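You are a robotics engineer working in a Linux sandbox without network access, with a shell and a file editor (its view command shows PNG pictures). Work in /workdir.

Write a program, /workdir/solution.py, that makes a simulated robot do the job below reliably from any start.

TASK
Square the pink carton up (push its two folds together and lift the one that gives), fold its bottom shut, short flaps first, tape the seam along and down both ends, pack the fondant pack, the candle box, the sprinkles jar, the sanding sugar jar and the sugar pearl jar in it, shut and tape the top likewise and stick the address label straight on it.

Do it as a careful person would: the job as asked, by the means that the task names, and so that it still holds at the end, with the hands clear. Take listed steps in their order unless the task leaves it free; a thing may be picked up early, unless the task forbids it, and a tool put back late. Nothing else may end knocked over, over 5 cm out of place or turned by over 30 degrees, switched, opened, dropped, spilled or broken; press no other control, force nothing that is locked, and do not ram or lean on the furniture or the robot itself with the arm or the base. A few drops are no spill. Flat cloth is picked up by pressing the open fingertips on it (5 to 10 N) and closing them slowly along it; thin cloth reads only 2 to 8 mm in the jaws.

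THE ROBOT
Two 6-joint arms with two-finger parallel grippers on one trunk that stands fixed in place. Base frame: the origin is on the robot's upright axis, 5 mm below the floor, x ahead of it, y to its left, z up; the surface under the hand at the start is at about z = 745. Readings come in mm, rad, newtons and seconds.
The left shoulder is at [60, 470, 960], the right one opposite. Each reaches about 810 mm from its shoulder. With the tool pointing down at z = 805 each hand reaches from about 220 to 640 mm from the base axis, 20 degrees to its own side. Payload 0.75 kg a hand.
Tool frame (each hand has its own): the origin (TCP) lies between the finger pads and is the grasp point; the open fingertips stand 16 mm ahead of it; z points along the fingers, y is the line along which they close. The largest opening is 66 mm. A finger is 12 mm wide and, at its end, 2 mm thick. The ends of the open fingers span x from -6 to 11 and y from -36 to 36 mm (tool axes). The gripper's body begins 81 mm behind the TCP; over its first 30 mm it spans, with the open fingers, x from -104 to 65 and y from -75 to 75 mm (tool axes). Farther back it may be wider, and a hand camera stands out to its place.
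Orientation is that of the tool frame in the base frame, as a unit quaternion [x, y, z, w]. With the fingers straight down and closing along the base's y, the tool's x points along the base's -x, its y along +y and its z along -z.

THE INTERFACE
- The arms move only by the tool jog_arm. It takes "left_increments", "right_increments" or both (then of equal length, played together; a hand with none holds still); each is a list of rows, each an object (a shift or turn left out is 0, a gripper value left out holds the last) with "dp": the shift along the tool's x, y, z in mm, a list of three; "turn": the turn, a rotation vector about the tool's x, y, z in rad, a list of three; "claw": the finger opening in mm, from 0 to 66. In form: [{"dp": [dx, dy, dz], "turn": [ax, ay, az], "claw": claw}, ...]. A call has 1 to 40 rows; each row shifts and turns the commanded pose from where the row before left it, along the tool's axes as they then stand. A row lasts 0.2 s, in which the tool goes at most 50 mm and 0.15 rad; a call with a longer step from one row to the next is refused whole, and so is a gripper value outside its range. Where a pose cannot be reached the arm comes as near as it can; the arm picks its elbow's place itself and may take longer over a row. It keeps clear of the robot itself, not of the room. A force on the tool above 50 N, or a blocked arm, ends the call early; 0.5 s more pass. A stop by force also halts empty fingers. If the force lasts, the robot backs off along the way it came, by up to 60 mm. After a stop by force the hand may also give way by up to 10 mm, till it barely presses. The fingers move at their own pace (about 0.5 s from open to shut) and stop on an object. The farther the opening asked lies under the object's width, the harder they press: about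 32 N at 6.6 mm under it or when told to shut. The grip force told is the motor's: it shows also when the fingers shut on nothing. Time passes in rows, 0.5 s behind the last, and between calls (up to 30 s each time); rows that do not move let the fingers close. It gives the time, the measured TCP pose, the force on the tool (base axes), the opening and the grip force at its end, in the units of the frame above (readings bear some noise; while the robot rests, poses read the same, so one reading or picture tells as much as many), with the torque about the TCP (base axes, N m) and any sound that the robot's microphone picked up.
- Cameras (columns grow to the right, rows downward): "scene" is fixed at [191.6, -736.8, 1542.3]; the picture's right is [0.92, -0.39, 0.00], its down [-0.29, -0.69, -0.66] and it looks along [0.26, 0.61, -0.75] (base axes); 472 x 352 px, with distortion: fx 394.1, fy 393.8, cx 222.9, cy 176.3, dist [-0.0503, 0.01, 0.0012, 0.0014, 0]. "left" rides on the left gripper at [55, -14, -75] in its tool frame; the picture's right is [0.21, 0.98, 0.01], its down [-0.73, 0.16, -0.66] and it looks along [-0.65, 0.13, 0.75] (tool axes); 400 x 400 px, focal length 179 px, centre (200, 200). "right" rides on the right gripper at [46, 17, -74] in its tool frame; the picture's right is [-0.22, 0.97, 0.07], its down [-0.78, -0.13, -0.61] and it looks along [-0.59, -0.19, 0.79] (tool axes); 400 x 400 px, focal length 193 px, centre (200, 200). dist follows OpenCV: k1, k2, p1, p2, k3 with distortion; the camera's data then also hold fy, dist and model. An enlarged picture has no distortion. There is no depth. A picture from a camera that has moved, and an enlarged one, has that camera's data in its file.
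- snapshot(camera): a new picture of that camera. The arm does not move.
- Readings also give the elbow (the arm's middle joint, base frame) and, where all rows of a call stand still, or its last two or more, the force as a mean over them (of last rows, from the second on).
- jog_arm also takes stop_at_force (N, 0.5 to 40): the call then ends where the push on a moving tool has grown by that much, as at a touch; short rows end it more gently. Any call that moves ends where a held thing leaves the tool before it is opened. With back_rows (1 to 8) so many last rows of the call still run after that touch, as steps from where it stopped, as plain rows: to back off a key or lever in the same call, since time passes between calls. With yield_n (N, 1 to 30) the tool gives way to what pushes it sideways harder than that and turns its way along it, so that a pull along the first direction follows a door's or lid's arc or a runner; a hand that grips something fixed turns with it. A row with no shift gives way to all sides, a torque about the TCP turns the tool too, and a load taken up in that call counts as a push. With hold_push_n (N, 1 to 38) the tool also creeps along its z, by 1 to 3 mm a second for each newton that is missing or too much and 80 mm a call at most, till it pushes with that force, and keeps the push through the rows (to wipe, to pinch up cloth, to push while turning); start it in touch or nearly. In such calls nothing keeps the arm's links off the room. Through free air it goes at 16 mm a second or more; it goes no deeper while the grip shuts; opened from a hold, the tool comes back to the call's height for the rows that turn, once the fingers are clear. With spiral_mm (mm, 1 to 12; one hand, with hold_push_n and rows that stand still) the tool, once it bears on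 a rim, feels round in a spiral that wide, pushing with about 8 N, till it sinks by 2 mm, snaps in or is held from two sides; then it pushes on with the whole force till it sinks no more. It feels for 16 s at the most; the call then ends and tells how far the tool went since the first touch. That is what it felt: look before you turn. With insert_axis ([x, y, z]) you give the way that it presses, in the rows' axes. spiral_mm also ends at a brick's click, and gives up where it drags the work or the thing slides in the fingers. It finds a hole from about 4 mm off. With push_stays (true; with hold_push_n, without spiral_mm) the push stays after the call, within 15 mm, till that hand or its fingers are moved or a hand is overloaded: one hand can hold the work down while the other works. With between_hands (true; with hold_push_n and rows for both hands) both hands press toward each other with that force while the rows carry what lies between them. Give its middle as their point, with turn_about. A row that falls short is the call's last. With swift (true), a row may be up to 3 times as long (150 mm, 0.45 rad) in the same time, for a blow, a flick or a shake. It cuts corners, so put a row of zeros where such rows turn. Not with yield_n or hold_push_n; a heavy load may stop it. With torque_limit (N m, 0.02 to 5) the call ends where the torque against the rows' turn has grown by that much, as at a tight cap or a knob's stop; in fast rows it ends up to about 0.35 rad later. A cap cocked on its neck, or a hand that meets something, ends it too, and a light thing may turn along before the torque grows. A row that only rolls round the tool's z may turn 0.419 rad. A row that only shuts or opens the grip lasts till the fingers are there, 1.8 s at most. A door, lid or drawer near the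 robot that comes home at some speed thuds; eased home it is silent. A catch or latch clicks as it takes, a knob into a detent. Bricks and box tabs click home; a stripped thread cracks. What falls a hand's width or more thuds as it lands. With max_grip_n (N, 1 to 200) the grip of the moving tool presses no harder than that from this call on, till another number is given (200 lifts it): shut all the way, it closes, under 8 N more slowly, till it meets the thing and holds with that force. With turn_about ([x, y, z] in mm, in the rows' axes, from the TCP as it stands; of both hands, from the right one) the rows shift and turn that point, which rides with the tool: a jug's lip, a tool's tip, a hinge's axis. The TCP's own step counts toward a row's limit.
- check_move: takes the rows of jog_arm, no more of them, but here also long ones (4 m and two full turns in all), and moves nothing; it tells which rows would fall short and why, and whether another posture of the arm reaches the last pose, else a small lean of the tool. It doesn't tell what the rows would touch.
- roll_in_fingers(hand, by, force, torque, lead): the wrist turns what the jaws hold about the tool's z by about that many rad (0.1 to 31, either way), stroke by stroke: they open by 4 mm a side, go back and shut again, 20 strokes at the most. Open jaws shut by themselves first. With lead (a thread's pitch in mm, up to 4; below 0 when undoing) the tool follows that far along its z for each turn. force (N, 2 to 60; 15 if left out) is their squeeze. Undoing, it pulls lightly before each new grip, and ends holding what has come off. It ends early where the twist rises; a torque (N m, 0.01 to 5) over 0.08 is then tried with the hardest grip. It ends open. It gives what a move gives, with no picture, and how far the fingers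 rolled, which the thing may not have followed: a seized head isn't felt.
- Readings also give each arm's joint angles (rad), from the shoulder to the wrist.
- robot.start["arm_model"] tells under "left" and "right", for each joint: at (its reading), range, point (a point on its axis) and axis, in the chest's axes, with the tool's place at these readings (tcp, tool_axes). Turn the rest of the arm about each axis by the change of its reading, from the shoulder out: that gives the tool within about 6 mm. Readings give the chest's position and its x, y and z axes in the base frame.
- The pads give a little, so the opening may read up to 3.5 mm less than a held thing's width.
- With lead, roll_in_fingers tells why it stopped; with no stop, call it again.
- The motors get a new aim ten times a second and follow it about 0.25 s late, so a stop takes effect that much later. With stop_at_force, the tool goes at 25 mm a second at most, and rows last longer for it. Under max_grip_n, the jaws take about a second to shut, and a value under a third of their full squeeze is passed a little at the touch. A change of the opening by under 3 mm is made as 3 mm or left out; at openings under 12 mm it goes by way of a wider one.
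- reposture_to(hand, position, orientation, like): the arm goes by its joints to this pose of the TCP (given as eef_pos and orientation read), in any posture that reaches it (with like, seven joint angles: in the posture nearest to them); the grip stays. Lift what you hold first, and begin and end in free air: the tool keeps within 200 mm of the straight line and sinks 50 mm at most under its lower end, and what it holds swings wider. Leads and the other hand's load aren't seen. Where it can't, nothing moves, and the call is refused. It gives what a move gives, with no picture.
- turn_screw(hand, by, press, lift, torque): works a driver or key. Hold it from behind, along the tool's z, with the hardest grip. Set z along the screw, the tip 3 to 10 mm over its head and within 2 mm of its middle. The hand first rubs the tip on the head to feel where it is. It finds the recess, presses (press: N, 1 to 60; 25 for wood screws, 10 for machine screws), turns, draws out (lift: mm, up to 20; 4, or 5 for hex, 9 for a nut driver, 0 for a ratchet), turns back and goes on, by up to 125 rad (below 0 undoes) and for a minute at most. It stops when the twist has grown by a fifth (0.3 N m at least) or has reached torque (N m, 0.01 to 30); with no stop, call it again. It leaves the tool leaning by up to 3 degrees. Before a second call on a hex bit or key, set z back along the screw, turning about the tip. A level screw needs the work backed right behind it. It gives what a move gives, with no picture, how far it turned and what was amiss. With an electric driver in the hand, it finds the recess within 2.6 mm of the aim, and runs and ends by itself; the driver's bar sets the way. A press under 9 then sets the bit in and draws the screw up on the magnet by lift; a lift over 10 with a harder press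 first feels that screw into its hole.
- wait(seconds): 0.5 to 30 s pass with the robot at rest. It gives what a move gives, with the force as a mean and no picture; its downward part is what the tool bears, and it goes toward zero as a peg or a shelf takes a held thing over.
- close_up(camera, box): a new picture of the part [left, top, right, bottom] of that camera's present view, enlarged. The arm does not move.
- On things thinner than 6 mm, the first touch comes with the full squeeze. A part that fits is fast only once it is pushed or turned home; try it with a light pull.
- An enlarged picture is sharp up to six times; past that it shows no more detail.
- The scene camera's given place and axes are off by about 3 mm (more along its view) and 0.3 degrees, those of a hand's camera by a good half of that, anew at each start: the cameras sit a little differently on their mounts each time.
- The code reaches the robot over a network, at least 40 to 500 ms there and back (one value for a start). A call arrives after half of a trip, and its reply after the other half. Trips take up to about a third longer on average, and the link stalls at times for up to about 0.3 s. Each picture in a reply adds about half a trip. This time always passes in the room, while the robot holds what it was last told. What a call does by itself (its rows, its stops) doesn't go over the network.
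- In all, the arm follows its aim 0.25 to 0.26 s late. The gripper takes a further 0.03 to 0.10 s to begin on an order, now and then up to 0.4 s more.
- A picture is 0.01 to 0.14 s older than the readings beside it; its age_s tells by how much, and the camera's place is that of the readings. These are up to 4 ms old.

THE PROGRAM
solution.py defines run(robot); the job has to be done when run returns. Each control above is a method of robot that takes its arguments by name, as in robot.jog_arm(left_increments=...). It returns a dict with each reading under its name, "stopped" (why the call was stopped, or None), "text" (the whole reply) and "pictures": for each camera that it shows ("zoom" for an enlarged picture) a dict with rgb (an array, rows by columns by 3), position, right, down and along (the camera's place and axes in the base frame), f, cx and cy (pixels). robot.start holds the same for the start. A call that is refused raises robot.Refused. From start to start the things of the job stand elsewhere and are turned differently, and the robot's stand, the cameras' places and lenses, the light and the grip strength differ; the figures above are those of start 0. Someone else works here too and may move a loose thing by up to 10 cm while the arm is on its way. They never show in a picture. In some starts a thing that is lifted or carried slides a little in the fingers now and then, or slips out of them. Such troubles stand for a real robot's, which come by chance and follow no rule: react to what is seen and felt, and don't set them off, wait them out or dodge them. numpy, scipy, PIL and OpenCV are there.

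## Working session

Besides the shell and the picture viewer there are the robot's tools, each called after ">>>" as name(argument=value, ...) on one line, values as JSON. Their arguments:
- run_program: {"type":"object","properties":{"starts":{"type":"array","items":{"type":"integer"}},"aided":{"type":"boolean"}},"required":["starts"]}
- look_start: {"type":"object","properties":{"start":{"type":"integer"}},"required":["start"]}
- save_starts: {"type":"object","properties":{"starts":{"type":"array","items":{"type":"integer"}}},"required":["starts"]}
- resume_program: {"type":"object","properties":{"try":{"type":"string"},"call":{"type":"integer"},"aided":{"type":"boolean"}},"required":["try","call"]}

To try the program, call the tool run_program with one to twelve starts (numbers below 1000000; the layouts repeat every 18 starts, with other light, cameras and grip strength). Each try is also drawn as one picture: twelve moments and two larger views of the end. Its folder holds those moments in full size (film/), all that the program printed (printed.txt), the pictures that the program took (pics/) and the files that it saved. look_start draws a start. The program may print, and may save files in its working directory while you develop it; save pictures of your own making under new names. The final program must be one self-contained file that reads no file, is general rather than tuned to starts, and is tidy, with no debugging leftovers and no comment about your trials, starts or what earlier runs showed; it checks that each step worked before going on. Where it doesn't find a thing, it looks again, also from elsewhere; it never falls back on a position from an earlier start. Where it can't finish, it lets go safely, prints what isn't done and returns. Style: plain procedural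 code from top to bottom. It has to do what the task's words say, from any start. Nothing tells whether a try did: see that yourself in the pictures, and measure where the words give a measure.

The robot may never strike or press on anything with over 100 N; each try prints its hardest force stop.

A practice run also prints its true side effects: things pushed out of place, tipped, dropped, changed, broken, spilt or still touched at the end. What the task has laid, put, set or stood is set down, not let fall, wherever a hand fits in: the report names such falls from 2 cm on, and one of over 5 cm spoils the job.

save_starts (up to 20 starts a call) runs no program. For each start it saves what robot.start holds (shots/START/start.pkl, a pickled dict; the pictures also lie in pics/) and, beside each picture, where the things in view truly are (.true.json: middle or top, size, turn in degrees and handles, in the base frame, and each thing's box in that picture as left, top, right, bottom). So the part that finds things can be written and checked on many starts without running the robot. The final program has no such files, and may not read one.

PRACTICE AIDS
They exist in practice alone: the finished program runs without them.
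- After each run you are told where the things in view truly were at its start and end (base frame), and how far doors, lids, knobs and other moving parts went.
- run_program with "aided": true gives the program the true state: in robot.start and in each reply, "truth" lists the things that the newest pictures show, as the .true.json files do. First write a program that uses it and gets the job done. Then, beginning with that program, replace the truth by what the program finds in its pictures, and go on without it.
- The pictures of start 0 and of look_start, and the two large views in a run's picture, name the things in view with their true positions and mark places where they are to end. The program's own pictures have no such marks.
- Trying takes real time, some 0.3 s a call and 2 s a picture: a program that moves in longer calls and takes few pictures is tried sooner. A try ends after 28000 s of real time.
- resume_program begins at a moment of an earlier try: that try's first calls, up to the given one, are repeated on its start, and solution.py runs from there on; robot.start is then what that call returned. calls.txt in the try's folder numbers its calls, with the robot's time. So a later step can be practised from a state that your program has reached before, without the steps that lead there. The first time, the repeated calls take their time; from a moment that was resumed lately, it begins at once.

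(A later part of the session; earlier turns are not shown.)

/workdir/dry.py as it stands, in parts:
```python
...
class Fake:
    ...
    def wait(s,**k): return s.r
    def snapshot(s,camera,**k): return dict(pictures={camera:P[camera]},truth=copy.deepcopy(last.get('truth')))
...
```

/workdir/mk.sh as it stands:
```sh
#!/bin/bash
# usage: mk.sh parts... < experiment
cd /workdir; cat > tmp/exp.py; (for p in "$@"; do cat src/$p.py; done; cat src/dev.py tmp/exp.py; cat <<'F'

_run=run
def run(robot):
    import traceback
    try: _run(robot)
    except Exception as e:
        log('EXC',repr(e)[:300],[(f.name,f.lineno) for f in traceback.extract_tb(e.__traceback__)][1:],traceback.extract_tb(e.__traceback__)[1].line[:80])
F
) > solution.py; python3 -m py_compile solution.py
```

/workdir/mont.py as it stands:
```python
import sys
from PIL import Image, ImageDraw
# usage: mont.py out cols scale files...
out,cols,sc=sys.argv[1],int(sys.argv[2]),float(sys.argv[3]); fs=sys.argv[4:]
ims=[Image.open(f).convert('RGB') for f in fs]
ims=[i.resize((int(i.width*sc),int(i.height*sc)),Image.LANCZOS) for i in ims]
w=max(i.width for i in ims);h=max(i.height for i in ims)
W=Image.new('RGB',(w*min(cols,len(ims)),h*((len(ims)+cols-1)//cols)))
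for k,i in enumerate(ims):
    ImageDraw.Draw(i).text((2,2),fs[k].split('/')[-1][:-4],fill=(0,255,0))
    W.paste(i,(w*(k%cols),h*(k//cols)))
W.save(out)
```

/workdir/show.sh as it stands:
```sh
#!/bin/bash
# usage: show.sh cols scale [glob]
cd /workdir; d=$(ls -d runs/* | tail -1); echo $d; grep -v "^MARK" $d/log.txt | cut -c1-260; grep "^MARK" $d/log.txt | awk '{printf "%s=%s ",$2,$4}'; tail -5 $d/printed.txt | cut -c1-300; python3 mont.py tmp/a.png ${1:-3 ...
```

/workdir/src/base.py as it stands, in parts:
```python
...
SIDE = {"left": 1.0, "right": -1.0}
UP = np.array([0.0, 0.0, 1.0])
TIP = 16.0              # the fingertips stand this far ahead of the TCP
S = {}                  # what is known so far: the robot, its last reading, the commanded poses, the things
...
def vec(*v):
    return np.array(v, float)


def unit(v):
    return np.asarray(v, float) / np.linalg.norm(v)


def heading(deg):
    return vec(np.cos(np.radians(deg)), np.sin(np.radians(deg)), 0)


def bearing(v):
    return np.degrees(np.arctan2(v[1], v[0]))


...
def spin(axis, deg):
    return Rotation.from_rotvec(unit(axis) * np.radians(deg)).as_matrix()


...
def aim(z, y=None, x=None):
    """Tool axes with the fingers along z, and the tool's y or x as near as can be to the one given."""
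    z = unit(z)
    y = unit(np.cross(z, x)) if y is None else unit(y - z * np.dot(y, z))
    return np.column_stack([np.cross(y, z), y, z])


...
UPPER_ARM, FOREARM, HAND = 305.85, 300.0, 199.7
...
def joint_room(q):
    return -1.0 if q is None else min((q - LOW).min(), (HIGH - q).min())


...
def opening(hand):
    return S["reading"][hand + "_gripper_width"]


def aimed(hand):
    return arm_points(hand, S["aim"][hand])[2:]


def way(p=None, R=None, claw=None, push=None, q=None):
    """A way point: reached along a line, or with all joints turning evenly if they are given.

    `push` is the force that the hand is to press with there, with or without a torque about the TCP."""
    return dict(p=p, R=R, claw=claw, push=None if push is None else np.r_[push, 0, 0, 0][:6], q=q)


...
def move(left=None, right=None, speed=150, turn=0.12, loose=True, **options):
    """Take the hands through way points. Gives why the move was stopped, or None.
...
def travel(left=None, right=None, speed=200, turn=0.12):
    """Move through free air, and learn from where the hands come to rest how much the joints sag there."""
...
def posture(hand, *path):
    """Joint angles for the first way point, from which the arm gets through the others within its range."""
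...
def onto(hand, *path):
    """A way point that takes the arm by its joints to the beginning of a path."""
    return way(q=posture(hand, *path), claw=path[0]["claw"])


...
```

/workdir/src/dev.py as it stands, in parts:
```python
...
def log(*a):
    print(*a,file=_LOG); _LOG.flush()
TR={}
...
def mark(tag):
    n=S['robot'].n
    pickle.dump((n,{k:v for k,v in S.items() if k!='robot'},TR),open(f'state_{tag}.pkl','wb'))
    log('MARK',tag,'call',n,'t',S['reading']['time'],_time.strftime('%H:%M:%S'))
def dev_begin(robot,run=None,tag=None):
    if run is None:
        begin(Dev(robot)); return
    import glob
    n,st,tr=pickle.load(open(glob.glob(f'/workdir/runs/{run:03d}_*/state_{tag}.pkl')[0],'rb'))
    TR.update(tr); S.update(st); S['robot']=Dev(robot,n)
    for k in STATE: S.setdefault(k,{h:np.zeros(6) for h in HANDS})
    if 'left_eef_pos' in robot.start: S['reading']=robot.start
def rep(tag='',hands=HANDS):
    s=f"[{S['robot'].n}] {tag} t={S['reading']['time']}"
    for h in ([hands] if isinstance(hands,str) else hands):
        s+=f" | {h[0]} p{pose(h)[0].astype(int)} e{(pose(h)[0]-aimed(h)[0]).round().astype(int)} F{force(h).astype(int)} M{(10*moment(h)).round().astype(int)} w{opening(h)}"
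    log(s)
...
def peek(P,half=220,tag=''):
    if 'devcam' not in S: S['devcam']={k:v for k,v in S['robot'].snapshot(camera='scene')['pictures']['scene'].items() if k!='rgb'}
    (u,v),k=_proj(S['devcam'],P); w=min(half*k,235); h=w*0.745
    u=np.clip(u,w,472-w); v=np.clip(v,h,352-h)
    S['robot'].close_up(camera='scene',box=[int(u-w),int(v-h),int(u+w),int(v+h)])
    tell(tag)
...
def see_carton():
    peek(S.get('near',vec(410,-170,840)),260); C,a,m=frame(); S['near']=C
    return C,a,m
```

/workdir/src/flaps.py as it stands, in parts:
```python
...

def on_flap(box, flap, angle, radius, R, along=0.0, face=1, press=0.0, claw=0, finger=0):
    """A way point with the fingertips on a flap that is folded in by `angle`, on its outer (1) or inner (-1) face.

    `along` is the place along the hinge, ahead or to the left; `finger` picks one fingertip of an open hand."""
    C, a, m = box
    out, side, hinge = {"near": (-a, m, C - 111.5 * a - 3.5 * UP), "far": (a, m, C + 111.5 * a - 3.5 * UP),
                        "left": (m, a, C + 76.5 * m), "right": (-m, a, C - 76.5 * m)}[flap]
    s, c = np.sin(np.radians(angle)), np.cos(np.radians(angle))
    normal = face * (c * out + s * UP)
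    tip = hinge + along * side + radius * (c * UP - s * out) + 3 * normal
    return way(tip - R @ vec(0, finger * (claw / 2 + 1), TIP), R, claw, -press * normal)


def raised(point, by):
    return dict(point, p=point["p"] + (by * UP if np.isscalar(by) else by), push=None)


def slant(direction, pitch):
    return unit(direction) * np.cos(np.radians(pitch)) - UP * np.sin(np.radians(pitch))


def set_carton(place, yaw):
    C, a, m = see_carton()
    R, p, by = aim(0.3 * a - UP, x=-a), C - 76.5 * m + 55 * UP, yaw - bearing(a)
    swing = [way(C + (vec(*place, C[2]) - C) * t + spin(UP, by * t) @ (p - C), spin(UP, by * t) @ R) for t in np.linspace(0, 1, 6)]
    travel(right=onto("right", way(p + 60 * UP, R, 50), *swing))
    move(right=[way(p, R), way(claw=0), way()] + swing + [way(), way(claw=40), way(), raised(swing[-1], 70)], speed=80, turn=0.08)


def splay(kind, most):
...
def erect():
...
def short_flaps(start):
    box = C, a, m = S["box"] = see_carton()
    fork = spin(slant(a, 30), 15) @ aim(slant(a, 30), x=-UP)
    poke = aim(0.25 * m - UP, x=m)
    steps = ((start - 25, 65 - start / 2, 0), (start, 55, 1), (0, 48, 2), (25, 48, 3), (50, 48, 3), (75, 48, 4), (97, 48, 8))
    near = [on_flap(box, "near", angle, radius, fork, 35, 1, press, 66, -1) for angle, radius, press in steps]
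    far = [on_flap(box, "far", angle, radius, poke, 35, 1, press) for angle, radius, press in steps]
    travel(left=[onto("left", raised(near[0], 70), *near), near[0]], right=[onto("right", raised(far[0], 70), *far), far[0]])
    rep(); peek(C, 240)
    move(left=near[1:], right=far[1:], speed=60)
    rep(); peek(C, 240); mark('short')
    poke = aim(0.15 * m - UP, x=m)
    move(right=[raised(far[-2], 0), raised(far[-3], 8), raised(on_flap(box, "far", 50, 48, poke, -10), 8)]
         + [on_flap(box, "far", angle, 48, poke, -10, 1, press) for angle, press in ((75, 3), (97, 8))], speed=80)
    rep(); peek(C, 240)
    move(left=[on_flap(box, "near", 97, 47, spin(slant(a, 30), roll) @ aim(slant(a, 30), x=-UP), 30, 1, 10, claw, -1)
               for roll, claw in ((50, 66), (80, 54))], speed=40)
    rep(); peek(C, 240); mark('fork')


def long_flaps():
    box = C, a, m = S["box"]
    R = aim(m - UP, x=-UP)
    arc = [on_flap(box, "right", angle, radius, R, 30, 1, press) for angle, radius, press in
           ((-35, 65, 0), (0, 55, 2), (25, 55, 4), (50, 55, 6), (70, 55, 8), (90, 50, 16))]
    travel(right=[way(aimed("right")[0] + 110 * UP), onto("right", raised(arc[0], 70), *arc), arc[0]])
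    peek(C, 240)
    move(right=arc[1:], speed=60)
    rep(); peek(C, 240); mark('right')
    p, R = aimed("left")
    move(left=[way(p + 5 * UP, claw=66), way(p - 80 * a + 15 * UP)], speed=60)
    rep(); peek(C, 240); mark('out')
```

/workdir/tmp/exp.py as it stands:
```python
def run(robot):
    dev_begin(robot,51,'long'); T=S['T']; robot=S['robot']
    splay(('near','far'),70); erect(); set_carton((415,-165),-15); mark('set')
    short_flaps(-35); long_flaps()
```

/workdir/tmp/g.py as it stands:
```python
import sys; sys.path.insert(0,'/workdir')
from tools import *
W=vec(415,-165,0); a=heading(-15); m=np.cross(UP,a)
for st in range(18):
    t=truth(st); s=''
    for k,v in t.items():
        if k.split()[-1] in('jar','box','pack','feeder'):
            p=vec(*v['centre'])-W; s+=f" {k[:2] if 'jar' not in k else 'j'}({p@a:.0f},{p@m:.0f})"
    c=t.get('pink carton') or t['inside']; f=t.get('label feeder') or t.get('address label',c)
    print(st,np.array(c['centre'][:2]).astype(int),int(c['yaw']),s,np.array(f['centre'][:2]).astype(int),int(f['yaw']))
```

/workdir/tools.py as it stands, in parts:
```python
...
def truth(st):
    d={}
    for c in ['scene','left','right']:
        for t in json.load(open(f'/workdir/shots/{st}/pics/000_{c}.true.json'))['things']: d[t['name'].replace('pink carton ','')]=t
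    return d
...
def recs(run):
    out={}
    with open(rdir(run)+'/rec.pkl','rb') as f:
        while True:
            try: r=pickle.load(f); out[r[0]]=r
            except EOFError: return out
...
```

```bash
cd /workdir; sed -i "s/c\['centre'\]/c.get('centre',c.get('top'))/" tmp/g.py; python3 tmp/g.py
```

```text
0 [ 444 -167] -100  fo(-152,259) ca(-126,145) j(-161,348) j(-22,382) j(39,151) la(116,293) [603  88] -91
1 [ 431 -185] -88  fo(-139,279) ca(48,192) j(-139,94) j(-223,402) j(-82,208) la(-29,351) [478 181] -67
2 [ 354 -135] -96  fo(-137,394) ca(-144,228) j(-94,502) j(-46,395) j(-42,284) la(95,354) [598 152] -107
3 [ 387 -174] -60  fo(-166,171) ca(-170,330) j(-110,329) j(-59,174) j(78,162) la(68,312) [562 119] -71
4 [ 414 -182] -79  fo(-157,137) ca(-125,441) j(-117,310) j(-101,227) j(-222,306) la(67,275) [551  83] -105
5 [ 488 -233] -129  fo(-125,220) ca(-110,69) j(31,110) j(-141,316) j(-33,202) [580 -49] -101
6 [432 -75] -91  fo(-204,340) ca(-77,404) j(-155,262) j(-25,259) j(-171,456) la(89,412) [608 210] -80
7 [ 411 -173] -92  fo(-76,277) ca(-203,347) j(39,194) j(-134,418) j(-82,178) [533 121] -92
8 [ 528 -277] -98  fo(-106,101) ca(-152,227) j(-42,200) j(-36,98) j(-19,304) [574 -16] -116
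9 [425 -63] -88  fo(-126,315) ca(-2,327) j(97,237) j(-154,483) j(-12,457) [623 199] -99
10 [ 330 -201] -78  fo(-183,326) ca(-164,190) j(-42,125) j(-134,84) j(-80,193) la(-29,318) [469 150] -95
11 [ 394 -224] -74  fo(-83,320) ca(-129,112) j(70,125) j(181,149) j(-37,154) la(91,276) [574  78] -110
12 [ 417 -257] 12  fo(-181,179) ca(-76,293) j(-170,365) j(3,181) j(-37,421) la(126,241) [599  35] -93
13 [ 478 -229] -85  fo(-172,288) ca(-105,67) j(-24,148) j(-35,351) j(-90,218) la(90,249) [566  52] -82
14 [429 -98] -79  fo(-230,338) ca(-137,185) j(75,271) j(-138,313) j(-140,420) [533 176] -84
15 [ 442 -212] -107  fo(-127,372) ca(-119,253) j(88,382) j(131,116) j(78,93) la(143,261) [621  50] -94
16 [ 411 -195] -95  fo(-38,202) ca(84,219) j(-131,136) j(-155,288) j(-105,425) la(69,355) [574 160] -95
17 [ 375 -167] -69  fo(-190,177) ca(-228,350) j(-146,439) j(-67,197) j(43,188) la(65,355) [570 161] -98
```

```bash
cd /workdir; python3 - <<'E'
from tools import *
t=truth(6)
for k in ('fondant pack','candle box','sprinkles jar','address label','label feeder','inside'): print(t[k])
R=recs(55); 
for n in R:
    for x in R[n][3].get('truth') or []:
        if x['name'] in('leaflet','blue tape gun'): L=globals().setdefault('LL',{}); L[x['name']]=x
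print(LL)
for st in range(18): print(st,[ (v['size'],v.get('tilt')) for k,v in truth(st).items() if k.split()[-1] in('jar','box','pack')])
E
```

```text
{'name': 'fondant pack', 'centre': [306.0, 216.0, 754.0], 'size': [75.0, 45.0, 31.0], 'yaw': 5.0, 'tilt': 0, 'foot_top_z': [738.0, 769.0], 'box': [384, 11, 400, 75]}
{'name': 'candle box', 'centre': [445.0, 245.0, 751.0], 'size': [82.0, 43.0, 25.0], 'yaw': 86.0, 'tilt': 0, 'foot_top_z': [738.0, 764.0], 'box': [385, 116, 400, 146]}
{'name': 'sprinkles jar', 'centre': [333.0, 128.0, 772.0], 'size': [44.0, 44.0, 67.0], 'yaw': -109.0, 'tilt': 0, 'foot_top_z': [738.0, 805.0], 'box': [324, 70, 383, 107]}
{'name': 'address label', 'centre': [582.0, 206.0, 813.0], 'size': [76.0, 114.0, 0.0], 'yaw': -80.0, 'tilt': 0, 'foot_top_z': [813.0, 814.0]}
{'name': 'label feeder', 'centre': [608.0, 210.0, 776.0], 'size': [120.0, 118.0, 75.0], 'yaw': -80.0, 'tilt': 0, 'foot_top_z': [738.0, 813.0]}
{'name': 'pink carton inside', 'top': [387.0, -74.0, 817.0], 'size': [208.0, 138.0], 'yaw': -91.0}Traceback (most recent call last):
  File "<stdin>", line 8, in <module>
NameError: name 'LL' is not defined
```

```bash
cd /workdir; cat > src/goods.py <<'E'


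# ---------------------------------------------------------------- room for the hands

def block(centre, axes, size, round=False):
    return dict(centre=np.array(centre, float), axes=axes, size=np.array(size, float), round=round)


def gap(points, blocks):
    """The least distance from the points to the blocks, below zero inside one."""
    least = 1000.0
    for b in blocks:
        local = np.abs((points - b["centre"]) @ b["axes"])
        if b["round"]:
            local[:, 0], local[:, 1] = np.hypot(local[:, 0], local[:, 1]), 0
        out = local - b["size"] / 2
        least = min(least, (np.linalg.norm(np.maximum(out, 0), axis=1) + np.minimum(out.max(1), 0)).min())
    return least


def lattice(*spans):
    return np.stack(np.meshgrid(*[np.linspace(*span) for span in spans]), -1).reshape(-1, len(spans))


def hand_points(p, R, claw):
    u, v, t = lattice((-1, 1, 3), (-1, 1, 2), (0, 1, 7)).T
    return p + np.vstack([np.column_stack([u * (7 + 23 * t), v * (claw / 2 + 3 + 22 * t), TIP - 97 * t]),
                          lattice((-25, 25, 2), (-75, 75, 9), (-111, -81, 3)),
                          lattice((40, 65, 2), (-30, 30, 4), (-100, -70, 3)),
                          lattice((-111, -60, 4), (-21, 21, 3), (-140, -96, 3)),
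                          lattice((-35, 35, 3), (-35, 35, 3), (-200, -120, 4))]) @ R.T


def carton_blocks(box, folds):
    """The carton's body and its upper flaps, which are folded in by the angles given."""
    C, a, m = box
    height = C[2] - S["table"]
    blocks = [block(C - height / 2 * UP, np.column_stack([a, m, UP]), (226, 156, height))]
    for flap, angle in folds.items():
        out, side, hinge, length = flap_hinge(box, flap)
        ray = spin(np.cross(out, UP), angle) @ UP
        blocks.append(block(hinge + 37.5 * ray, np.column_stack([side, ray, np.cross(side, ray)]), (length, 75, 12)))
    return blocks


def stretch(hand, p, R):
    return np.linalg.norm(p - HAND * R[:, 2] - vec(60, 470 * SIDE[hand], 960))


def reaches(hand, *path, most=592):
    try:
        return max(stretch(hand, w["p"], w["R"]) for w in path) < most and joint_room(posture(hand, *path)) > 0.1
    except Failed:
        return False


def obstacles(but=None):
    return [b for name, b in S["things"].items() if name != but] + S["carton blocks"]


# ---------------------------------------------------------------- the goods

GRIP_FORCE = {"fondant pack": 5, "candle box": 6, "red jar": 15, "blue jar": 15, "white jar": 15}
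PLACES = {"fondant pack": (0, -8), "candle box": (0, -8), "red jar": (64, -34), "blue jar": (64, 36), "white jar": (-64, 0)}


def grip_point(thing):
    return thing["centre"] + (thing["size"][2] / 2 - (5 if thing["round"] else 1)) * UP


def best_grip(hand, name, tilts):
    """The clearest way for a hand to take a thing from above, as its merit and the tool's axes."""
    thing, others, grips = S["things"][name], obstacles(name), [(-1000, None)]
    p = grip_point(thing)
    for yaw in range(0, 360, 15 if thing["round"] else 180):
        for tilt in tilts:
            R = aim(-UP, x=spin(UP, yaw) @ thing["axes"][:, 0]) @ spin(vec(0, 1, 0), tilt)
            if reaches(hand, way(p - 80 * R[:, 2], R), way(p, R), way(p + 60 * UP, R)):
                room = gap(np.vstack([hand_points(p - back * R[:, 2], R, 66) for back in (0, 30, 60)]), others)
                grips.append((min(room, 25) - 0.15 * abs(tilt) - 0.2 * max(stretch(hand, p, R) - 570, 0)
                              - abs(posture(hand, way(p, R))[5]), R))
    return max(grips, key=lambda grip: grip[0])


def aloft(hand, p, R, height):
    """A way point above p, drawn in toward the shoulder as far as the arm needs."""
    p, inward = vec(p[0], p[1], max(p[2], S["table"] + height)), unit(vec(60 - p[0], 470 * SIDE[hand] - p[1], 0))
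    while stretch(hand, p, R) > 585:
        p = p + 5 * inward
    return way(p, R)


def pick(hand, name, R):
    p = grip_point(S["things"][name])
    over = way(p - 80 * R[:, 2], R, 66)
    travel(**{hand: [aloft(hand, *aimed(hand), 210), onto(hand, dict(aloft(hand, over["p"], R, 210), claw=66), over), over]})
    move(**{hand: [way(p), way()]}, speed=90)
    move(**{hand: [way(claw=0)] + [way()] * 4}, max_grip_n=GRIP_FORCE[name])
    rep('grip', hand)


def put(hand, name, p, R, height):
    width = opening(hand)
    here = aimed(hand)
    travel(**{hand: [way(here[0] + 50 * UP), aloft(hand, *here, height), onto(hand, aloft(hand, p, R, height), way(p + 50 * UP, R)), way(p + 50 * UP)]})
    move(**{hand: [way(p - UP), way()]}, speed=60)
    rep('put', hand)
    move(**{hand: [way(claw=min(width + 10, 66)), way(), way(p - 50 * R[:, 2]), aloft(hand, p - 50 * R[:, 2], R, 210)]}, speed=120, max_grip_n=200)


def shift(hand, name, R, spots):
    """Take a thing to the clearest of the spots on the table; a box is laid across."""
    thing, others, ways = S["things"][name], obstacles(name), []
    body = lattice((-0.5, 0.5, 4), (-0.5, 0.5, 3), (0, 0.5, 2)) * thing["size"] @ thing["axes"].T
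    for spot, merit in spots:
        centre = vec(spot[0], spot[1], thing["centre"][2])
        p = grip_point(dict(thing, centre=centre))
        for yaw in range(0, 360, 30 if thing["round"] else 180):
            Q = spin(UP, yaw + 75 - bearing(thing["axes"][:, 0]))
            if reaches(hand, way(p - 50 * Q @ R[:, 2], Q @ R), way(p + 50 * UP, Q @ R), way(p, Q @ R)):
                room = gap(np.vstack([centre + body @ Q.T] + [hand_points(p + up * UP, Q @ R, 60) for up in (0, 40)]), others)
                ways.append((min(room, 25) + merit - abs(posture(hand, way(p, Q @ R))[5]), centre, p, Q))
    merit, centre, p, Q = max(ways, key=lambda w: w[0])
    log('shift', name, merit, centre)
    pick(hand, name, R)
    put(hand, name, p, Q @ R, thing["size"][2] + 95)
    thing.update(centre=centre, axes=Q @ thing["axes"])


def pack():
    floor = 6
    for name in GRIP_FORCE:
        box = C, a, m = see_carton()
        S["carton blocks"] = carton_blocks(box, {"left": -53, "right": -53, "near": -40, "far": -40})
        thing = S["things"][name]
        if best_grip("right", name, (0,))[0] < 8:
            spots = [C + s * a + d * m for s, d in lattice((-185, -140, 4), (165, 195, 3))]
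            spots = [(spot, -0.5 * max(np.hypot(spot[0] - 60, spot[1] + 470) - 570, 0)) for spot in spots]
            shift("left", name, best_grip("left", name, (0, -20, 20, -35, 35))[1], spots)
            travel(left=onto("left", way(vec(330, 270, S["table"] + 230), aimed("left")[1])))
            see_goods()
        merit, R = best_grip("right", name, (0,))
        log(name, merit)
        pick("right", name, R)
        p = C + PLACES[name][0] * a + PLACES[name][1] * m
        p[2] = grip_point(thing)[2] + (6 if thing["round"] else floor)
        put("right", name, p, aim(-UP, x=-m), thing["size"][2] + 180)
        floor += thing["size"][2]
        del S["things"][name]
        mark(name.split()[0])
E
python3 - <<'E'
s=open('src/flaps.py').read()
s=s.replace('''def on_flap(''','''def flap_hinge(box, flap):
    """The way out of the carton at an upper flap, the way along its hinge, the hinge's middle and its length."""
    C, a, m = box
    return {"near": (-a, m, C - 111.5 * a - 3.5 * UP, 146), "far": (a, m, C + 111.5 * a - 3.5 * UP, 146),
            "left": (m, a, C + 76.5 * m, 220), "right": (-m, a, C - 76.5 * m, 220)}[flap]


def on_flap(''',1)
i=s.index('    C, a, m = box\n    out, side, hinge ='); j=s.index('    s, c = np.sin')
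s=s[:i]+'    out, side, hinge, _ = flap_hinge(box, flap)\n'+s[j:]
open('src/flaps.py','w').write(s)
E
cat >> src/dev.py <<'E'
NAMES={'fondant pack':'fondant pack','candle box':'candle box','sprinkles jar':'red jar','sanding sugar jar':'blue jar','sugar pearl jar':'white jar','label feeder':'feeder'}
def see_goods(first=False):
    S['robot'].snapshot(camera='scene')
    for k,name in NAMES.items():
        if k in TR and (first or (name in S['things'] and TR[k]['n']==S['robot'].n)):
            t=TR[k]; S['things'].setdefault(name,{}).update(block(t['centre'],spin(UP,t['yaw']),t['size'],'jar' in k))
E
./mk.sh base flaps goods <<'E'
def run(robot):
    dev_begin(robot,51,'long'); S['table']=S['T']; robot=S['robot']; S['things']={}; see_goods(True)
    splay(('near','far'),82); travel(left=onto("left", way(vec(330, 270, S["table"] + 260), aim(-UP,x=vec(0,1,0)))))
    pack(); erect(); mark('erect'); set_carton((415,-165),-15); mark('set')
    short_flaps(-40); long_flaps()
E
python3 dry.py 51 177 v | cut -c1-200 | grep -v TRUE
```

```text
shift fondant pack 22.559294926823835 [257.6  49.3 754. ]
[186] grip t=311.9 | l p[307 218 767] e[ 1  2 -1] F[ 0  1 -5] M[-1 -1  0] w0.0
[188] put t=311.9 | l p[258  49 767] e[1 0 0] F[ 0  1 -5] M[-1 -1  0] w0.0
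fondant pack -1000
EXC TypeError("'NoneType' object is not subscriptable") [('run', 700), ('pack', 577), ('pick', 528)] pack(); erect(); mark('erect'); set_carton((415,-165),-15); mark('set')
```

```bash
cd /workdir; sed -i 's/ - 570, 0)) for spot in spots\]/ - 570, 0)) for spot in spots if spot[0] > S["edge"] + 30]/' src/goods.py
sed -i "s/    S\['robot'\].snapshot(camera='scene')$/    S['robot'].snapshot(camera='scene')\n    if os.getcwd()=='\/tmp\/dry' and not first: return/" src/dev.py
sed "s/S\['things'\]={};/S['things']={}; S['edge']=245;/" tmp/exp.py > tmp/e2.py; ./mk.sh base flaps goods < tmp/e2.py; time python3 dry.py 51 177 v | cut -c1-100 | grep -v "TRUE\|MARK"
```

```text
shift fondant pack 17.066481556118717 [287.   43.5 754. ]
[186] grip t=311.9 | l p[307 218 767] e[ 1  2 -1] F[ 0  1 -5] M[-1 -1  0] w0.0
[188] put t=311.9 | l p[287  43 767] e[1 0 0] F[ 0  1 -5] M[-1 -1  0] w0.0
fondant pack 19.302618945276397
[194] grip t=311.9 | r p[287  43 768] e[0 0 0] F[ 0  0 -4] M[ 0 -1  0] w0.0
[196] put t=311.9 | r p[ 398 -183  773] e[-2  2  0] F[ 0  0 -4] M[ 0 -1  0] w0.0
shift candle box 17.066481556118717 [287.   43.5 751. ]
[201] grip t=311.9 | l p[445 244 761] e[ 0 -1 -1] F[ 0  1 -5] M[-1 -1  0] w0.0
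[203] put t=311.9 | l p[289  45 761] e[3 2 0] F[ 0  1 -5] M[-1 -1  0] w0.0
candle box 19.302618945276397
[209] grip t=311.9 | r p[289  42 762] e[ 2 -1  0] F[ 0  0 -4] M[ 0 -1  0] w0.0
[211] put t=311.9 | r p[ 398 -184  798] e[-1  2  0] F[ 0  0 -4] M[ 0 -1  0] w0.0
shift red jar 12.963216097829392 [287.   43.5 772. ]
[216] grip t=311.9 | l p[291 339 799] e[-1  0 -1] F[ 0  1 -5] M[-1 -1  0] w0.0
[218] put t=311.9 | l p[289  45 799] e[3 2 0] F[ 0  1 -5] M[-1 -1  0] w0.0
red jar 19.3026189452764
[224] grip t=311.9 | r p[289  42 800] e[ 3 -1  0] F[ 0  0 -4] M[ 0 -1  0] w0.0
[226] put t=311.9 | r p[ 456 -221  805] e[-1  2  0] F[ 0  0 -4] M[ 0 -1  0] w0.0
shift blue jar 12.963216097829335 [287.   43.5 772. ]
[231] grip t=311.9 | l p[461 350 798] e[-1 -1 -2] F[ 0  1 -5] M[-1 -1  0] w0.0
[233] put t=311.9 | l p[289  45 799] e[3 2 0] F[ 0  1 -5] M[-1 -1  0] w0.0
blue jar 19.30261894527634
[239] grip t=311.9 | r p[289  42 800] e[ 3 -1  0] F[ 0  0 -4] M[ 0 -1  0] w0.0
[241] put t=311.9 | r p[ 469 -152  805] e[-1  2  0] F[ 0  0 -4] M[ 0 -1  0] w0.0
shift white jar 12.963216097829392 [287.   43.5 772. ]
[246] grip t=311.9 | l p[367 319 799] e[-1  0 -1] F[ 0  1 -5] M[-1 -1  0] w0.0
[248] put t=311.9 | l p[289  45 799] e[3 2 0] F[ 0  1 -5] M[-1 -1  0] w0.0
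white jar 19.3026189452764
[254] grip t=311.9 | r p[289  42 800] e[ 3 -1  0] F[ 0  0 -4] M[ 0 -1  0] w0.0
[256] put t=311.9 | r p[ 337 -164  805] e[-1  1  0] F[ 0  0 -4] M[ 0 -1  0] w0.0
EXC Failed('the right arm does not reach [ 594. -184.  956.]') [('run', 702), ('short_flaps', 409), 

real	0m1.782s
user	0m1.901s
sys	0m0.042s
```

```bash
cd /workdir; python3 - <<'E'
s=open('src/flaps.py').read()
s=s.replace('''    poke = aim(0.25 * m - UP, x=m)\n''','')
s=s.replace('''on_flap(box, "far", angle, radius, poke, 35, 1, press) for''','''on_flap(box, "far", angle, radius, aim(np.interp(angle, (-40, 50), (0.7, 0.25)) * m - UP, x=m), 35, 1, press)\n           for''')
open('src/flaps.py','w').write(s)
E
./mk.sh base flaps goods < tmp/e2.py; python3 dry.py 51 177
```

```text
dry ok
```

>>> resume_program(try="051_start6", call=177, aided=true)

```text
start 6: the program ran to its end; ended at 583 s after 101 calls; force stops 0; side effects: order carton is still touched; picture: runs/058_start6/film.png
truly, at the start (base frame, mm): pink carton middle [432.0, -75.0, 740.0], turned -91.0 degrees; fondant pack middle [306.0, 216.0, 754.0], turned 5.0 degrees; pink carton inside top [387.0, -74.0, 817.0], turned -91.0 degrees; candle box middle [445.0, 245.0, 751.0], turned 86.0 degrees; sprinkles jar middle [333.0, 128.0, 772.0], turned -109.0 degrees; sanding sugar jar middle [458.0, 92.0, 772.0], turned 113.0 degrees; sugar pearl jar middle [368.0, 320.0, 772.0], turned 46.0 degrees; address label middle [582.0, 206.0, 813.0], turned -80.0 degrees; pink carton left bottom flap middle [348.0, -38.0, 747.0], turned to 0.0 degrees (shut 90.0, open 0.0); pink carton front bottom flap middle [343.0, -73.0, 740.0], turned to 0.0 degrees (shut 90.0, open 0.0); pink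 carton back bottom flap middle [339.0, -223.0, 749.0], turned to 0.0 degrees (shut 90.0, open 0.0); pink carton left wall middle [433.0, -40.0, 747.0], turned to 2.0 degrees (shut 90.0, open 0.0); pink carton back wall middle [428.0, -225.0, 749.0], turned to 178.0 degrees (shut 90.0, open 0.0); pink carton left top flap middle [518.0, -42.0, 747.0], turned to 0.0 degrees (shut 90.0, open 0.0); pink carton front top flap middle [521.0, -78.0, 740.0], turned to 0.0 degrees (shut 90.0, open 0.0); label feeder middle [608.0, 210.0, 776.0], turned -80.0 degrees
truly, at the end (base frame, mm): pink carton middle [430.0, -191.0, 791.0], turned -174.0 degrees; sprinkles jar middle [485.0, -134.0, 779.0], turned 156.0 degrees; address label middle [582.0, 206.0, 813.0], turned -80.0 degrees; pink carton front top flap middle [431.0, -199.0, 879.0], turned to -12.1 degrees (shut 90.0, open 0.0); pink carton right top flap middle [340.0, -122.0, 857.0], turned to 59.4 degrees (shut 90.0, open 0.0); pink carton right wall middle [308.0, -127.0, 791.0], turned to 87.6 degrees (shut 90.0, open 0.0); pink carton left top flap middle [499.0, -107.0, 860.0], turned to 53.9 degrees (shut 90.0, open 0.0); pink carton front bottom flap middle [426.0, -153.0, 740.0], turned to 90.0 degrees (shut 90.0, open 0.0); pink carton back top flap middle [408.0, -39.0, 880.0], turned to 1.1 degrees (shut 90.0, open 0.0); pink carton left wall middle [530.0, -102.0, 791.0], turned to 87.6 degrees (shut 90.0, open 0.0); pink carton left bottom flap middle [492.0, -108.0, 744.0], turned to 89.7 degrees (shut 90.0, open 0.0); pink carton right bottom flap middle [345.0, -121.0, 744.0], turned to 89.7 degrees (shut 90.0, open 0.0); pink carton back wall middle [407.0, -39.0, 791.0], turned to 92.4 degrees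 (shut 90.0, open 0.0); blue tape gun middle [597.0, -419.0, 767.0], turned 31.0 degrees; leaflet middle [783.0, -65.0, 871.0], turned -82.0 degrees
truly, parts that move: pink carton left bottom flap turns from 90 (shut) to 0 (open) degrees: 0 at the start, 0 to 89.8 on the way, 89.7 at the end; pink carton front bottom flap turns from 90 (shut) to 0 (open) degrees: 0 at the start, 0 to 90.1 on the way, 90 at the end; pink carton back bottom flap turns from 90 (shut) to 0 (open) degrees: 0 at the start, 0 to 90.1 on the way, 90 at the end; pink carton left wall turns from 90 (shut) to 0 (open) degrees: 2 at the start, 2 to 87.6 on the way, 87.6 at the end; pink carton back wall turns from 90 (shut) to 0 (open) degrees: 178 at the start, 92.4 to 178 on the way, 92.4 at the end; pink carton left top flap turns from 90 (shut) to 0 (open) degrees: 0 at the start, -38.8 to 94.5 on the way, 53.9 at the end; pink carton front top flap turns from 90 (shut) to 0 (open) degrees: 0 at the start, -52.7 to 0 on the way, -12.1 at the end; pink carton back top flap turns from 90 (shut) to 0 (open) degrees: -53.4 at the start, -53.4 to 50.2 on the way, 1.1 at the end
```

```bash
cd /workdir; ./show.sh 5 0.6 | cut -c1-170 | sed 's/[a-z]bf=90 //g; s/[a-z]w=[0-9]* //g; s/inside.*//'
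```

```text
runs/058_start6
[179]  TRUE btf=-53 ftf=-53 ltf=-0 rtf=0 carton:[ 390 -254  791] y169 t90
[183]  TRUE btf=-53 ftf=-53 ltf=-38 carton:[ 388 -247  791] y169 t90 
shift fondant pack 17.439352097398857 [283.5  49.6 754. ]
[186] grip t=331.6 | l p[306 216 766] e[ 1  0 -2] F[0 0 2] M[ 0 -1  0] w45.4
[188] put t=337.4 | l p[284  51 766] e[ 1  2 -1] F[ 1 -1  2] M[ 1  1 -1] w45.4
fondant pack 22.180866546729703
[194] grip t=351.8 | r p[283  51 763] e[ 0 -2 -5] F[-1 -1  1] M[1 1 0] w45.2
[196] put t=358.1 | r p[ 396 -177  772] e[-2  1 -1] F[1 0 2] M[-1  1  0] w45.2
[198]  TRUE btf=-53 ftf=-53 ltf=-38 rtf=-39 carton:[ 388 -247  791] y169 t90 
shift candle box 17.60811657721259 [282.7  49.1 751. ]
[201] grip t=373.3 | l p[441 246 757] e[-3  1 -5] F[-6  2  2] M[ 0 -1  0] w42.1
[203] put t=381.9 | l p[282  52 759] e[ 0  4 -2] F[0 0 1] M[-2  0  0] w42.1
candle box 19.446854061764714
[209] grip t=395.4 | r p[283  51 756] e[ 0 -4 -6] F[3 7 0] M[0 1 0] w42.1
[211] put t=401.6 | r p[ 395 -179  797] e[-2 -1 -1] F[2 0 3] M[-1  1 -1] w42.1
[213]  TRUE btf=-53 ftf=-53 ltf=-38 rtf=-39 carton:[ 388 -247  791] y169 t90 
shift red jar 12.856356713671428 [282.7  49.1 772. ]
[216] grip t=414.2 | l p[289 341 798] e[-2  1 -2] F[2 0 4] M[2 1 1] w43.0
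[218] put t=421.2 | l p[284  51 796] e[ 2  2 -3] F[ 2 -1  2] M[ 1  0 -1] w43.0
red jar 20.93518673407212
[224] grip t=433.9 | r p[282  51 801] e[1 0 1] F[0 2 3] M[-2 -1 -1] w42.4
[226] put t=440.5 | r p[ 455 -210  813] e[0 6 8] F[-6 -5 12] M[-1 -2 -1] w42.4
[228]  TRUE btf=-53 ftf=-53 ltf=-38 rtf=-39 carton:[ 391 -247  791] y169 t90 
shift blue jar 12.802857144502745 [285.6  49.4 772. ]
[231] grip t=453.7 | l p[461 349 798] e[-1 -1 -2] F[1 0 2] M[1 0 0] w43.0
[233] put t=461.4 | l p[284  49 797] e[-1  0 -2] F[ 0 -2  4] M[1 1 1] w43.0
blue jar 23.186585400966464
[239] grip t=476.2 | r p[284  50 796] e[ 1 -2 -4] F[-1 -2  2] M[0 1 0] w42.8
[241] put t=484.0 | r p[ 468 -145  807] e[-3  2  2] F[-2 -3  5] M[-1  0  0] w42.8
[243]  TRUE btf=-53 ftf=-53 ltf=-38 rtf=-39 carton:[ 391 -247  791] y169 t90 
shift white jar 12.842834499607415 [285.8  49.9 772. ]
[246] grip t=496.8 | l p[363 322 799] e[-4  3 -1] F[-2  1  2] M[ 0 -1 -1] w42.1
[248] put t=504.2 | l p[286  51 799] e[1 2 0] F[ 1 -1  2] M[ 1  1 -1] w42.1
white jar 23.5488159629439
[254] grip t=518.5 | r p[277  45 790] e[ -3  -6 -10] F[ -6 -15   2] M[ 0 -1  1] w43.0
[256] put t=526.1 | r p[ 335 -156  802] e[-4  2 -3] F[ 0 -2  3] M[-1  1  1] w43.0
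[258]  TRUE btf=-53 ftf=-53 ltf=-38 rtf=-39 carton:[ 386 -246  791] y169 t90 
[261]  TRUE btf=-12 ftf=-13 ltf=-38 rtf=-39 carton:[ 386 -246  791] y169 t90 
[264]  TRUE btf=-13 ftf=-13 ltf=-38 rtf=-39 carton:[ 398 -235  791] y167 t90 
[265]  t=557.6 | l p[232 -47 883] e[0 0 0] F[ 0 -2  3] M[2 0 1] w65.9 | r p[ 594 -176  870] e[0 0 0] F[1 0 5] M[-1  2  0] w0.0
[266]  TRUE btf=-13 ltf=-39 rtf=-39 carton:[ 397 -235  791] y167 t90 
[267]  t=561.6 | l p[358 -77 844] e[ 1  0 -6] F[-3 12  9] M[-1  2  0] w65.4 | r p[ 478 -141  845] e[-3  3 -5] F[-1  1  6] M[ 0  2 -1] w0.0
[268]  TRUE btf=-13 ltf=94 rtf=104 carton:[ 397 -236  791] y167 t90 
[269]  t=564.8 | l p[358 -77 844] e[ 1 -1 -6] F[-3 12  8] M[-1  1  0] w65.5 | r p[ 469 -184  846] e[-2  2 -4] F[0 0 6] M[-1  1  0] w0.0
[270]  TRUE btf=-13 ftf=-13 ltf=94 rtf=104 carton:[ 397 -237  791] y167 t90 
[271]  t=568.0 | l p[ 359 -111  861] e[ 2  0 -5] F[-1 13 11] M[-2  4  2] w53.1 | r p[ 468 -183  845] e[-3  3 -5] F[-1  0  6] M[-1  1 -1] w0.0
[272]  TRUE btf=45 ftf=-13 ltf=94 rtf=96 carton:[ 396 -235  791] y166 t90 
[274]  TRUE btf=45 ftf=-13 ltf=84 rtf=96 carton:[ 394 -235  791] y165 t90 
[275]  t=579.7 | l p[ 372 -100  861] e[15 10 -5] F[-2 13 12] M[-1  4  5] w53.5 | r p[ 442 -222  846] e[ 10 -20  -9] F[ -1 -13  19] M[2 2 1] w0.0
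[276]  TRUE btf=50 ftf=-11 ltf=85 rtf=96 carton:[ 440 -208  791] y-179 t90 
[277]  t=582.6 | l p[284 -92 877] e[ 4  0 -4] F[  2 -15  -5] M[ 1  0 -2] w65.9 | r p[ 433 -206  845] e[  0  -3 -10] F[-1 -3 13] M[ 2  1 -1] w0.0
[278]  TRUE btf=1 ftf=-12 ltf=54 rtf=60 carton:[ 430 -191  791] y-174 t90 
fondant=197 candle=212 red=227 blue=242 white=257 erect=260 set=263 short=268 fork=272 right=276 out=278 
```

View /workdir/tmp/a.png

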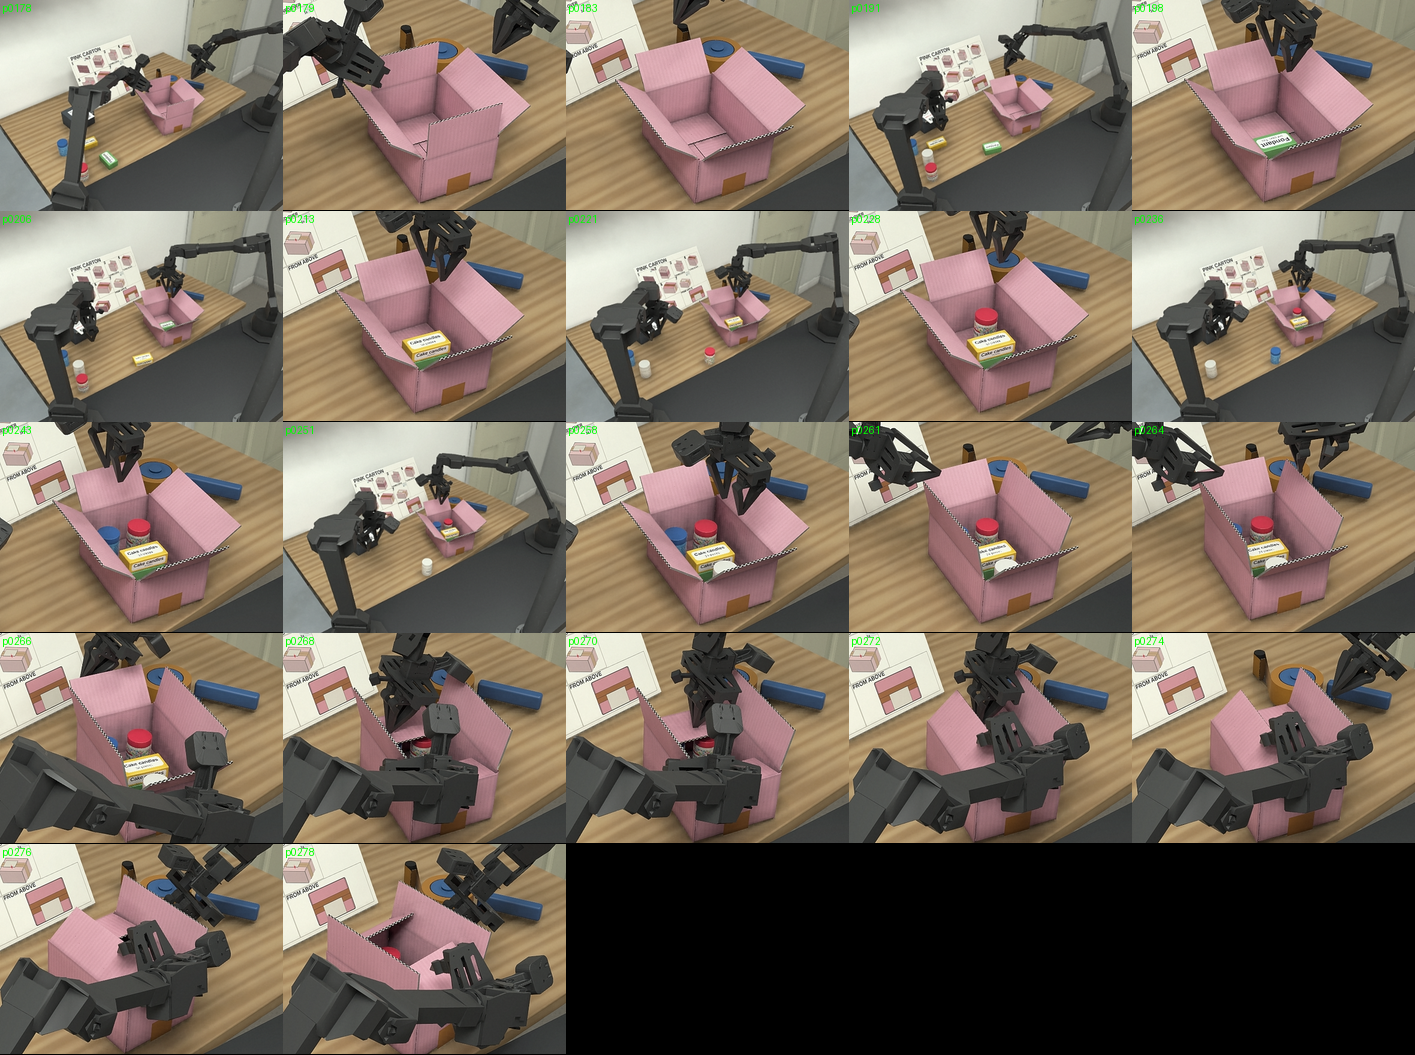

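```bash
cd /workdir; cat > show.sh <<'E'
#!/bin/bash
# usage: show.sh cols scale [glob]
cd /workdir; d=${D:-$(ls -d runs/* | tail -1)}; echo $d; grep -v "^MARK" $d/log.txt | sed 's/[a-z]bf=90 //g; s/[br]w=[0-9]* //g; s/ inside:[^N]*None//' | cut -c1-${W:-200}; grep "^MARK" $d/log.txt | awk '{printf "%s=%s ",$2,$4}'; tail -5 $d/printed.txt | cut -c1-300; python3 mont.py tmp/a.png ${1:-3} ${2:-1} $d/${3:-p0*.png} 2>/dev/null || python3 -c "from PIL import Image; Image.new(\"RGB\",(8,8)).save(\"tmp/a.png\")"
E
python3 - <<'E'
s=open('src/flaps.py').read()
s=s[:s.index('def long_flaps')]+'''def long_flaps():
    box = C, a, m = S["box"]
    arc = [on_flap(box, "right", angle, radius, aim(slant(m, np.interp(angle, (0, 90), (30, 60))), x=-a), -40, 1, press) for angle, radius, press in
           ((-35, 65, 0), (0, 55, 2), (25, 55, 4), (50, 55, 6), (70, 55, 8), (90, 55, 16))]
    travel(right=[way(aimed("right")[0] + 110 * UP), onto("right", raised(arc[0], 70), *arc), arc[0]])
    peek(C, 240)
    move(right=arc[1:], speed=60)
    rep(); peek(C, 240); mark('right')
    p, R = aimed("left")
    move(left=[way(p + 5 * UP, claw=66), way(p - 80 * a + 15 * UP)], speed=60)
    rep(); peek(C, 240); mark('out')
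    radial = heading(-70)
    arc = [on_flap(box, "left", angle, radius, aim(slant(radial, 38), x=-UP), -40, 1, press) for angle, radius, press in
           ((-35, 65, 0), (0, 55, 1), (25, 55, 3), (50, 55, 5), (70, 55, 6), (90, 52, 12), (60, 55, 0))]
    travel(left=[way(aimed("left")[0] + 60 * UP + 120 * m), onto("left", *arc)])
    move(left=arc[1:-1], speed=60)
    rep(); peek(C, 240); mark('left')
    S["robot"].wait(seconds=8)
    move(left=[arc[-1], raised(arc[-1], 50)], right=[way(aimed("right")[0] + 30 * UP - 10 * m), way(aimed("right")[0] + 100 * UP - 80 * m)])
    peek(C, 240); mark('tent')
'''
open('src/flaps.py','w').write(s)
E
./mk.sh base flaps goods <<'E'
def run(robot):
    dev_begin(robot,58,'fork'); box=C,a,m=S['box']
    move(left=on_flap(box, "near", 97, 47, spin(slant(a, 30), 90) @ aim(slant(a, 30), x=-UP), 30, 1, 13, 42, -1),speed=40)
    long_flaps()
E
python3 dry.py 58 272
```

```text
dry ok
```

>>> resume_program(try="058_start6", call=272, aided=true)

```text
start 6: the program ran to its end; ended at 602 s after 13 calls; force stops 0; side effects: none; picture: runs/059_start6/film.png
truly, at the start (base frame, mm): pink carton middle [432.0, -75.0, 740.0], turned -91.0 degrees; fondant pack middle [306.0, 216.0, 754.0], turned 5.0 degrees; pink carton inside top [387.0, -74.0, 817.0], turned -91.0 degrees; candle box middle [445.0, 245.0, 751.0], turned 86.0 degrees; sprinkles jar middle [333.0, 128.0, 772.0], turned -109.0 degrees; sanding sugar jar middle [458.0, 92.0, 772.0], turned 113.0 degrees; sugar pearl jar middle [368.0, 320.0, 772.0], turned 46.0 degrees; address label middle [582.0, 206.0, 813.0], turned -80.0 degrees; pink carton left bottom flap middle [348.0, -38.0, 747.0], turned to 0.0 degrees (shut 90.0, open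 0.0); pink carton front bottom flap middle [343.0, -73.0, 740.0], turned to 0.0 degrees (shut 90.0, open 0.0); pink carton back bottom flap middle [339.0, -223.0, 749.0], turned to 0.0 degrees (shut 90.0, open 0.0); pink carton left wall middle [433.0, -40.0, 747.0], turned to 2.0 degrees (shut 90.0, open 0.0); pink carton back wall middle [428.0, -225.0, 749.0], turned to 178.0 degrees (shut 90.0, open 0.0); pink carton left top flap middle [518.0, -42.0, 747.0], turned to 0.0 degrees (shut 90.0, open 0.0); pink carton front top flap middle [521.0, -78.0, 740.0], turned to 0.0 degrees (shut 90.0, open 0.0); label feeder middle [608.0, 210.0, 776.0], turned -80.0 degrees
truly, at the end (base frame, mm): pink carton middle [386.0, -243.0, 791.0], turned 165.0 degrees; sprinkles jar middle [458.0, -209.0, 779.0], turned 135.0 degrees; sanding sugar jar middle [476.0, -145.0, 779.0], turned 75.0 degrees; address label middle [582.0, 206.0, 813.0], turned -80.0 degrees; pink carton back top flap middle [413.0, -120.0, 867.0], turned to 46.8 degrees (shut 90.0, open 0.0); pink carton right top flap middle [332.0, -148.0, 838.0], turned to 88.5 degrees (shut 90.0, open 0.0); pink carton front top flap middle [394.0, -215.0, 867.0], turned to 47.5 degrees (shut 90.0, open 0.0); pink carton back wall middle [420.0, -93.0, 791.0], turned to 92.1 degrees (shut 90.0, open 0.0); pink carton left top flap middle [474.0, -187.0, 838.0], turned to 88.5 degrees (shut 90.0, open 0.0); pink carton right wall middle [295.0, -139.0, 791.0], turned to 87.9 degrees (shut 90.0, open 0.0); pink carton right bottom flap middle [332.0, -148.0, 744.0], turned to 89.7 degrees (shut 90.0, open 0.0); pink carton left wall middle [512.0, -196.0, 791.0], turned to 87.9 degrees (shut 90.0, open 0.0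); pink carton front bottom flap middle [396.0, -206.0, 740.0], turned to 90.0 degrees (shut 90.0, open 0.0); pink carton left bottom flap middle [474.0, -187.0, 744.0], turned to 89.7 degrees (shut 90.0, open 0.0); blue tape gun middle [597.0, -419.0, 767.0], turned 31.0 degrees; leaflet middle [783.0, -65.0, 871.0], turned -82.0 degrees
truly, parts that move: pink carton left bottom flap turns from 90 (shut) to 0 (open) degrees: 0 at the start, 0 to 89.8 on the way, 89.7 at the end; pink carton front bottom flap turns from 90 (shut) to 0 (open) degrees: 0 at the start, 0 to 90.1 on the way, 90 at the end; pink carton back bottom flap turns from 90 (shut) to 0 (open) degrees: 0 at the start, 0 to 90.1 on the way, 90 at the end; pink carton left wall turns from 90 (shut) to 0 (open) degrees: 2 at the start, 2 to 87.9 on the way, 87.9 at the end; pink carton back wall turns from 90 (shut) to 0 (open) degrees: 178 at the start, 92.1 to 178 on the way, 92.1 at the end; pink carton left top flap turns from 90 (shut) to 0 (open) degrees: 0 at the start, -38.8 to 95.4 on the way, 88.5 at the end; pink carton front top flap turns from 90 (shut) to 0 (open) degrees: 0 at the start, -52.7 to 90.3 on the way, 47.5 at the end; pink carton back top flap turns from 90 (shut) to 0 (open) degrees: -53.4 at the start, -53.4 to 90.3 on the way, 46.8 at the end
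```

```bash
cd /workdir; ./show.sh 3 0.8
```

```text
runs/059_start6
[275]  TRUE btf=59 ftf=-13 ltf=86 rtf=97 carton:[ 392 -235  791] y164 t90
[276]  t=579.2 | l p[ 353 -116  854] e[ 0 -2 -8] F[ 0 10 13] M[-1  2  2] w40.9 | r p[ 361 -174  853] e[-5  5 -4] F[-2 -1  5] M[1 1 1] w0.0
[277]  TRUE btf=59 ftf=89 ltf=90 rtf=97 carton:[ 383 -239  791] y163 t90
[278]  t=582.0 | l p[288 -92 874] e[13  4 -3] F[  3 -15  -4] M[ 0  0 -1] w65.9 | r p[ 359 -173  852] e[-7  6 -5] F[-3 -1  6] M[1 1 1] w0.0
[279]  TRUE btf=34 ftf=90 ltf=90 rtf=90 carton:[ 383 -238  791] y164 t90
[281]  t=590.8 | l p[ 371 -117  853] e[-3 -3  0] F[-2  4 17] M[ 0  2 -1] w0.0 | r p[ 359 -173  852] e[-7  6 -6] F[-1  0  5] M[0 1 2] w0.0
[282]  TRUE btf=90 ftf=90 ltf=90 rtf=90 carton:[ 383 -238  791] y164 t90
[285]  TRUE btf=47 ftf=48 ltf=88 rtf=88 carton:[ 386 -243  791] y165 t90
right=277 out=279 left=282 tent=285 
```

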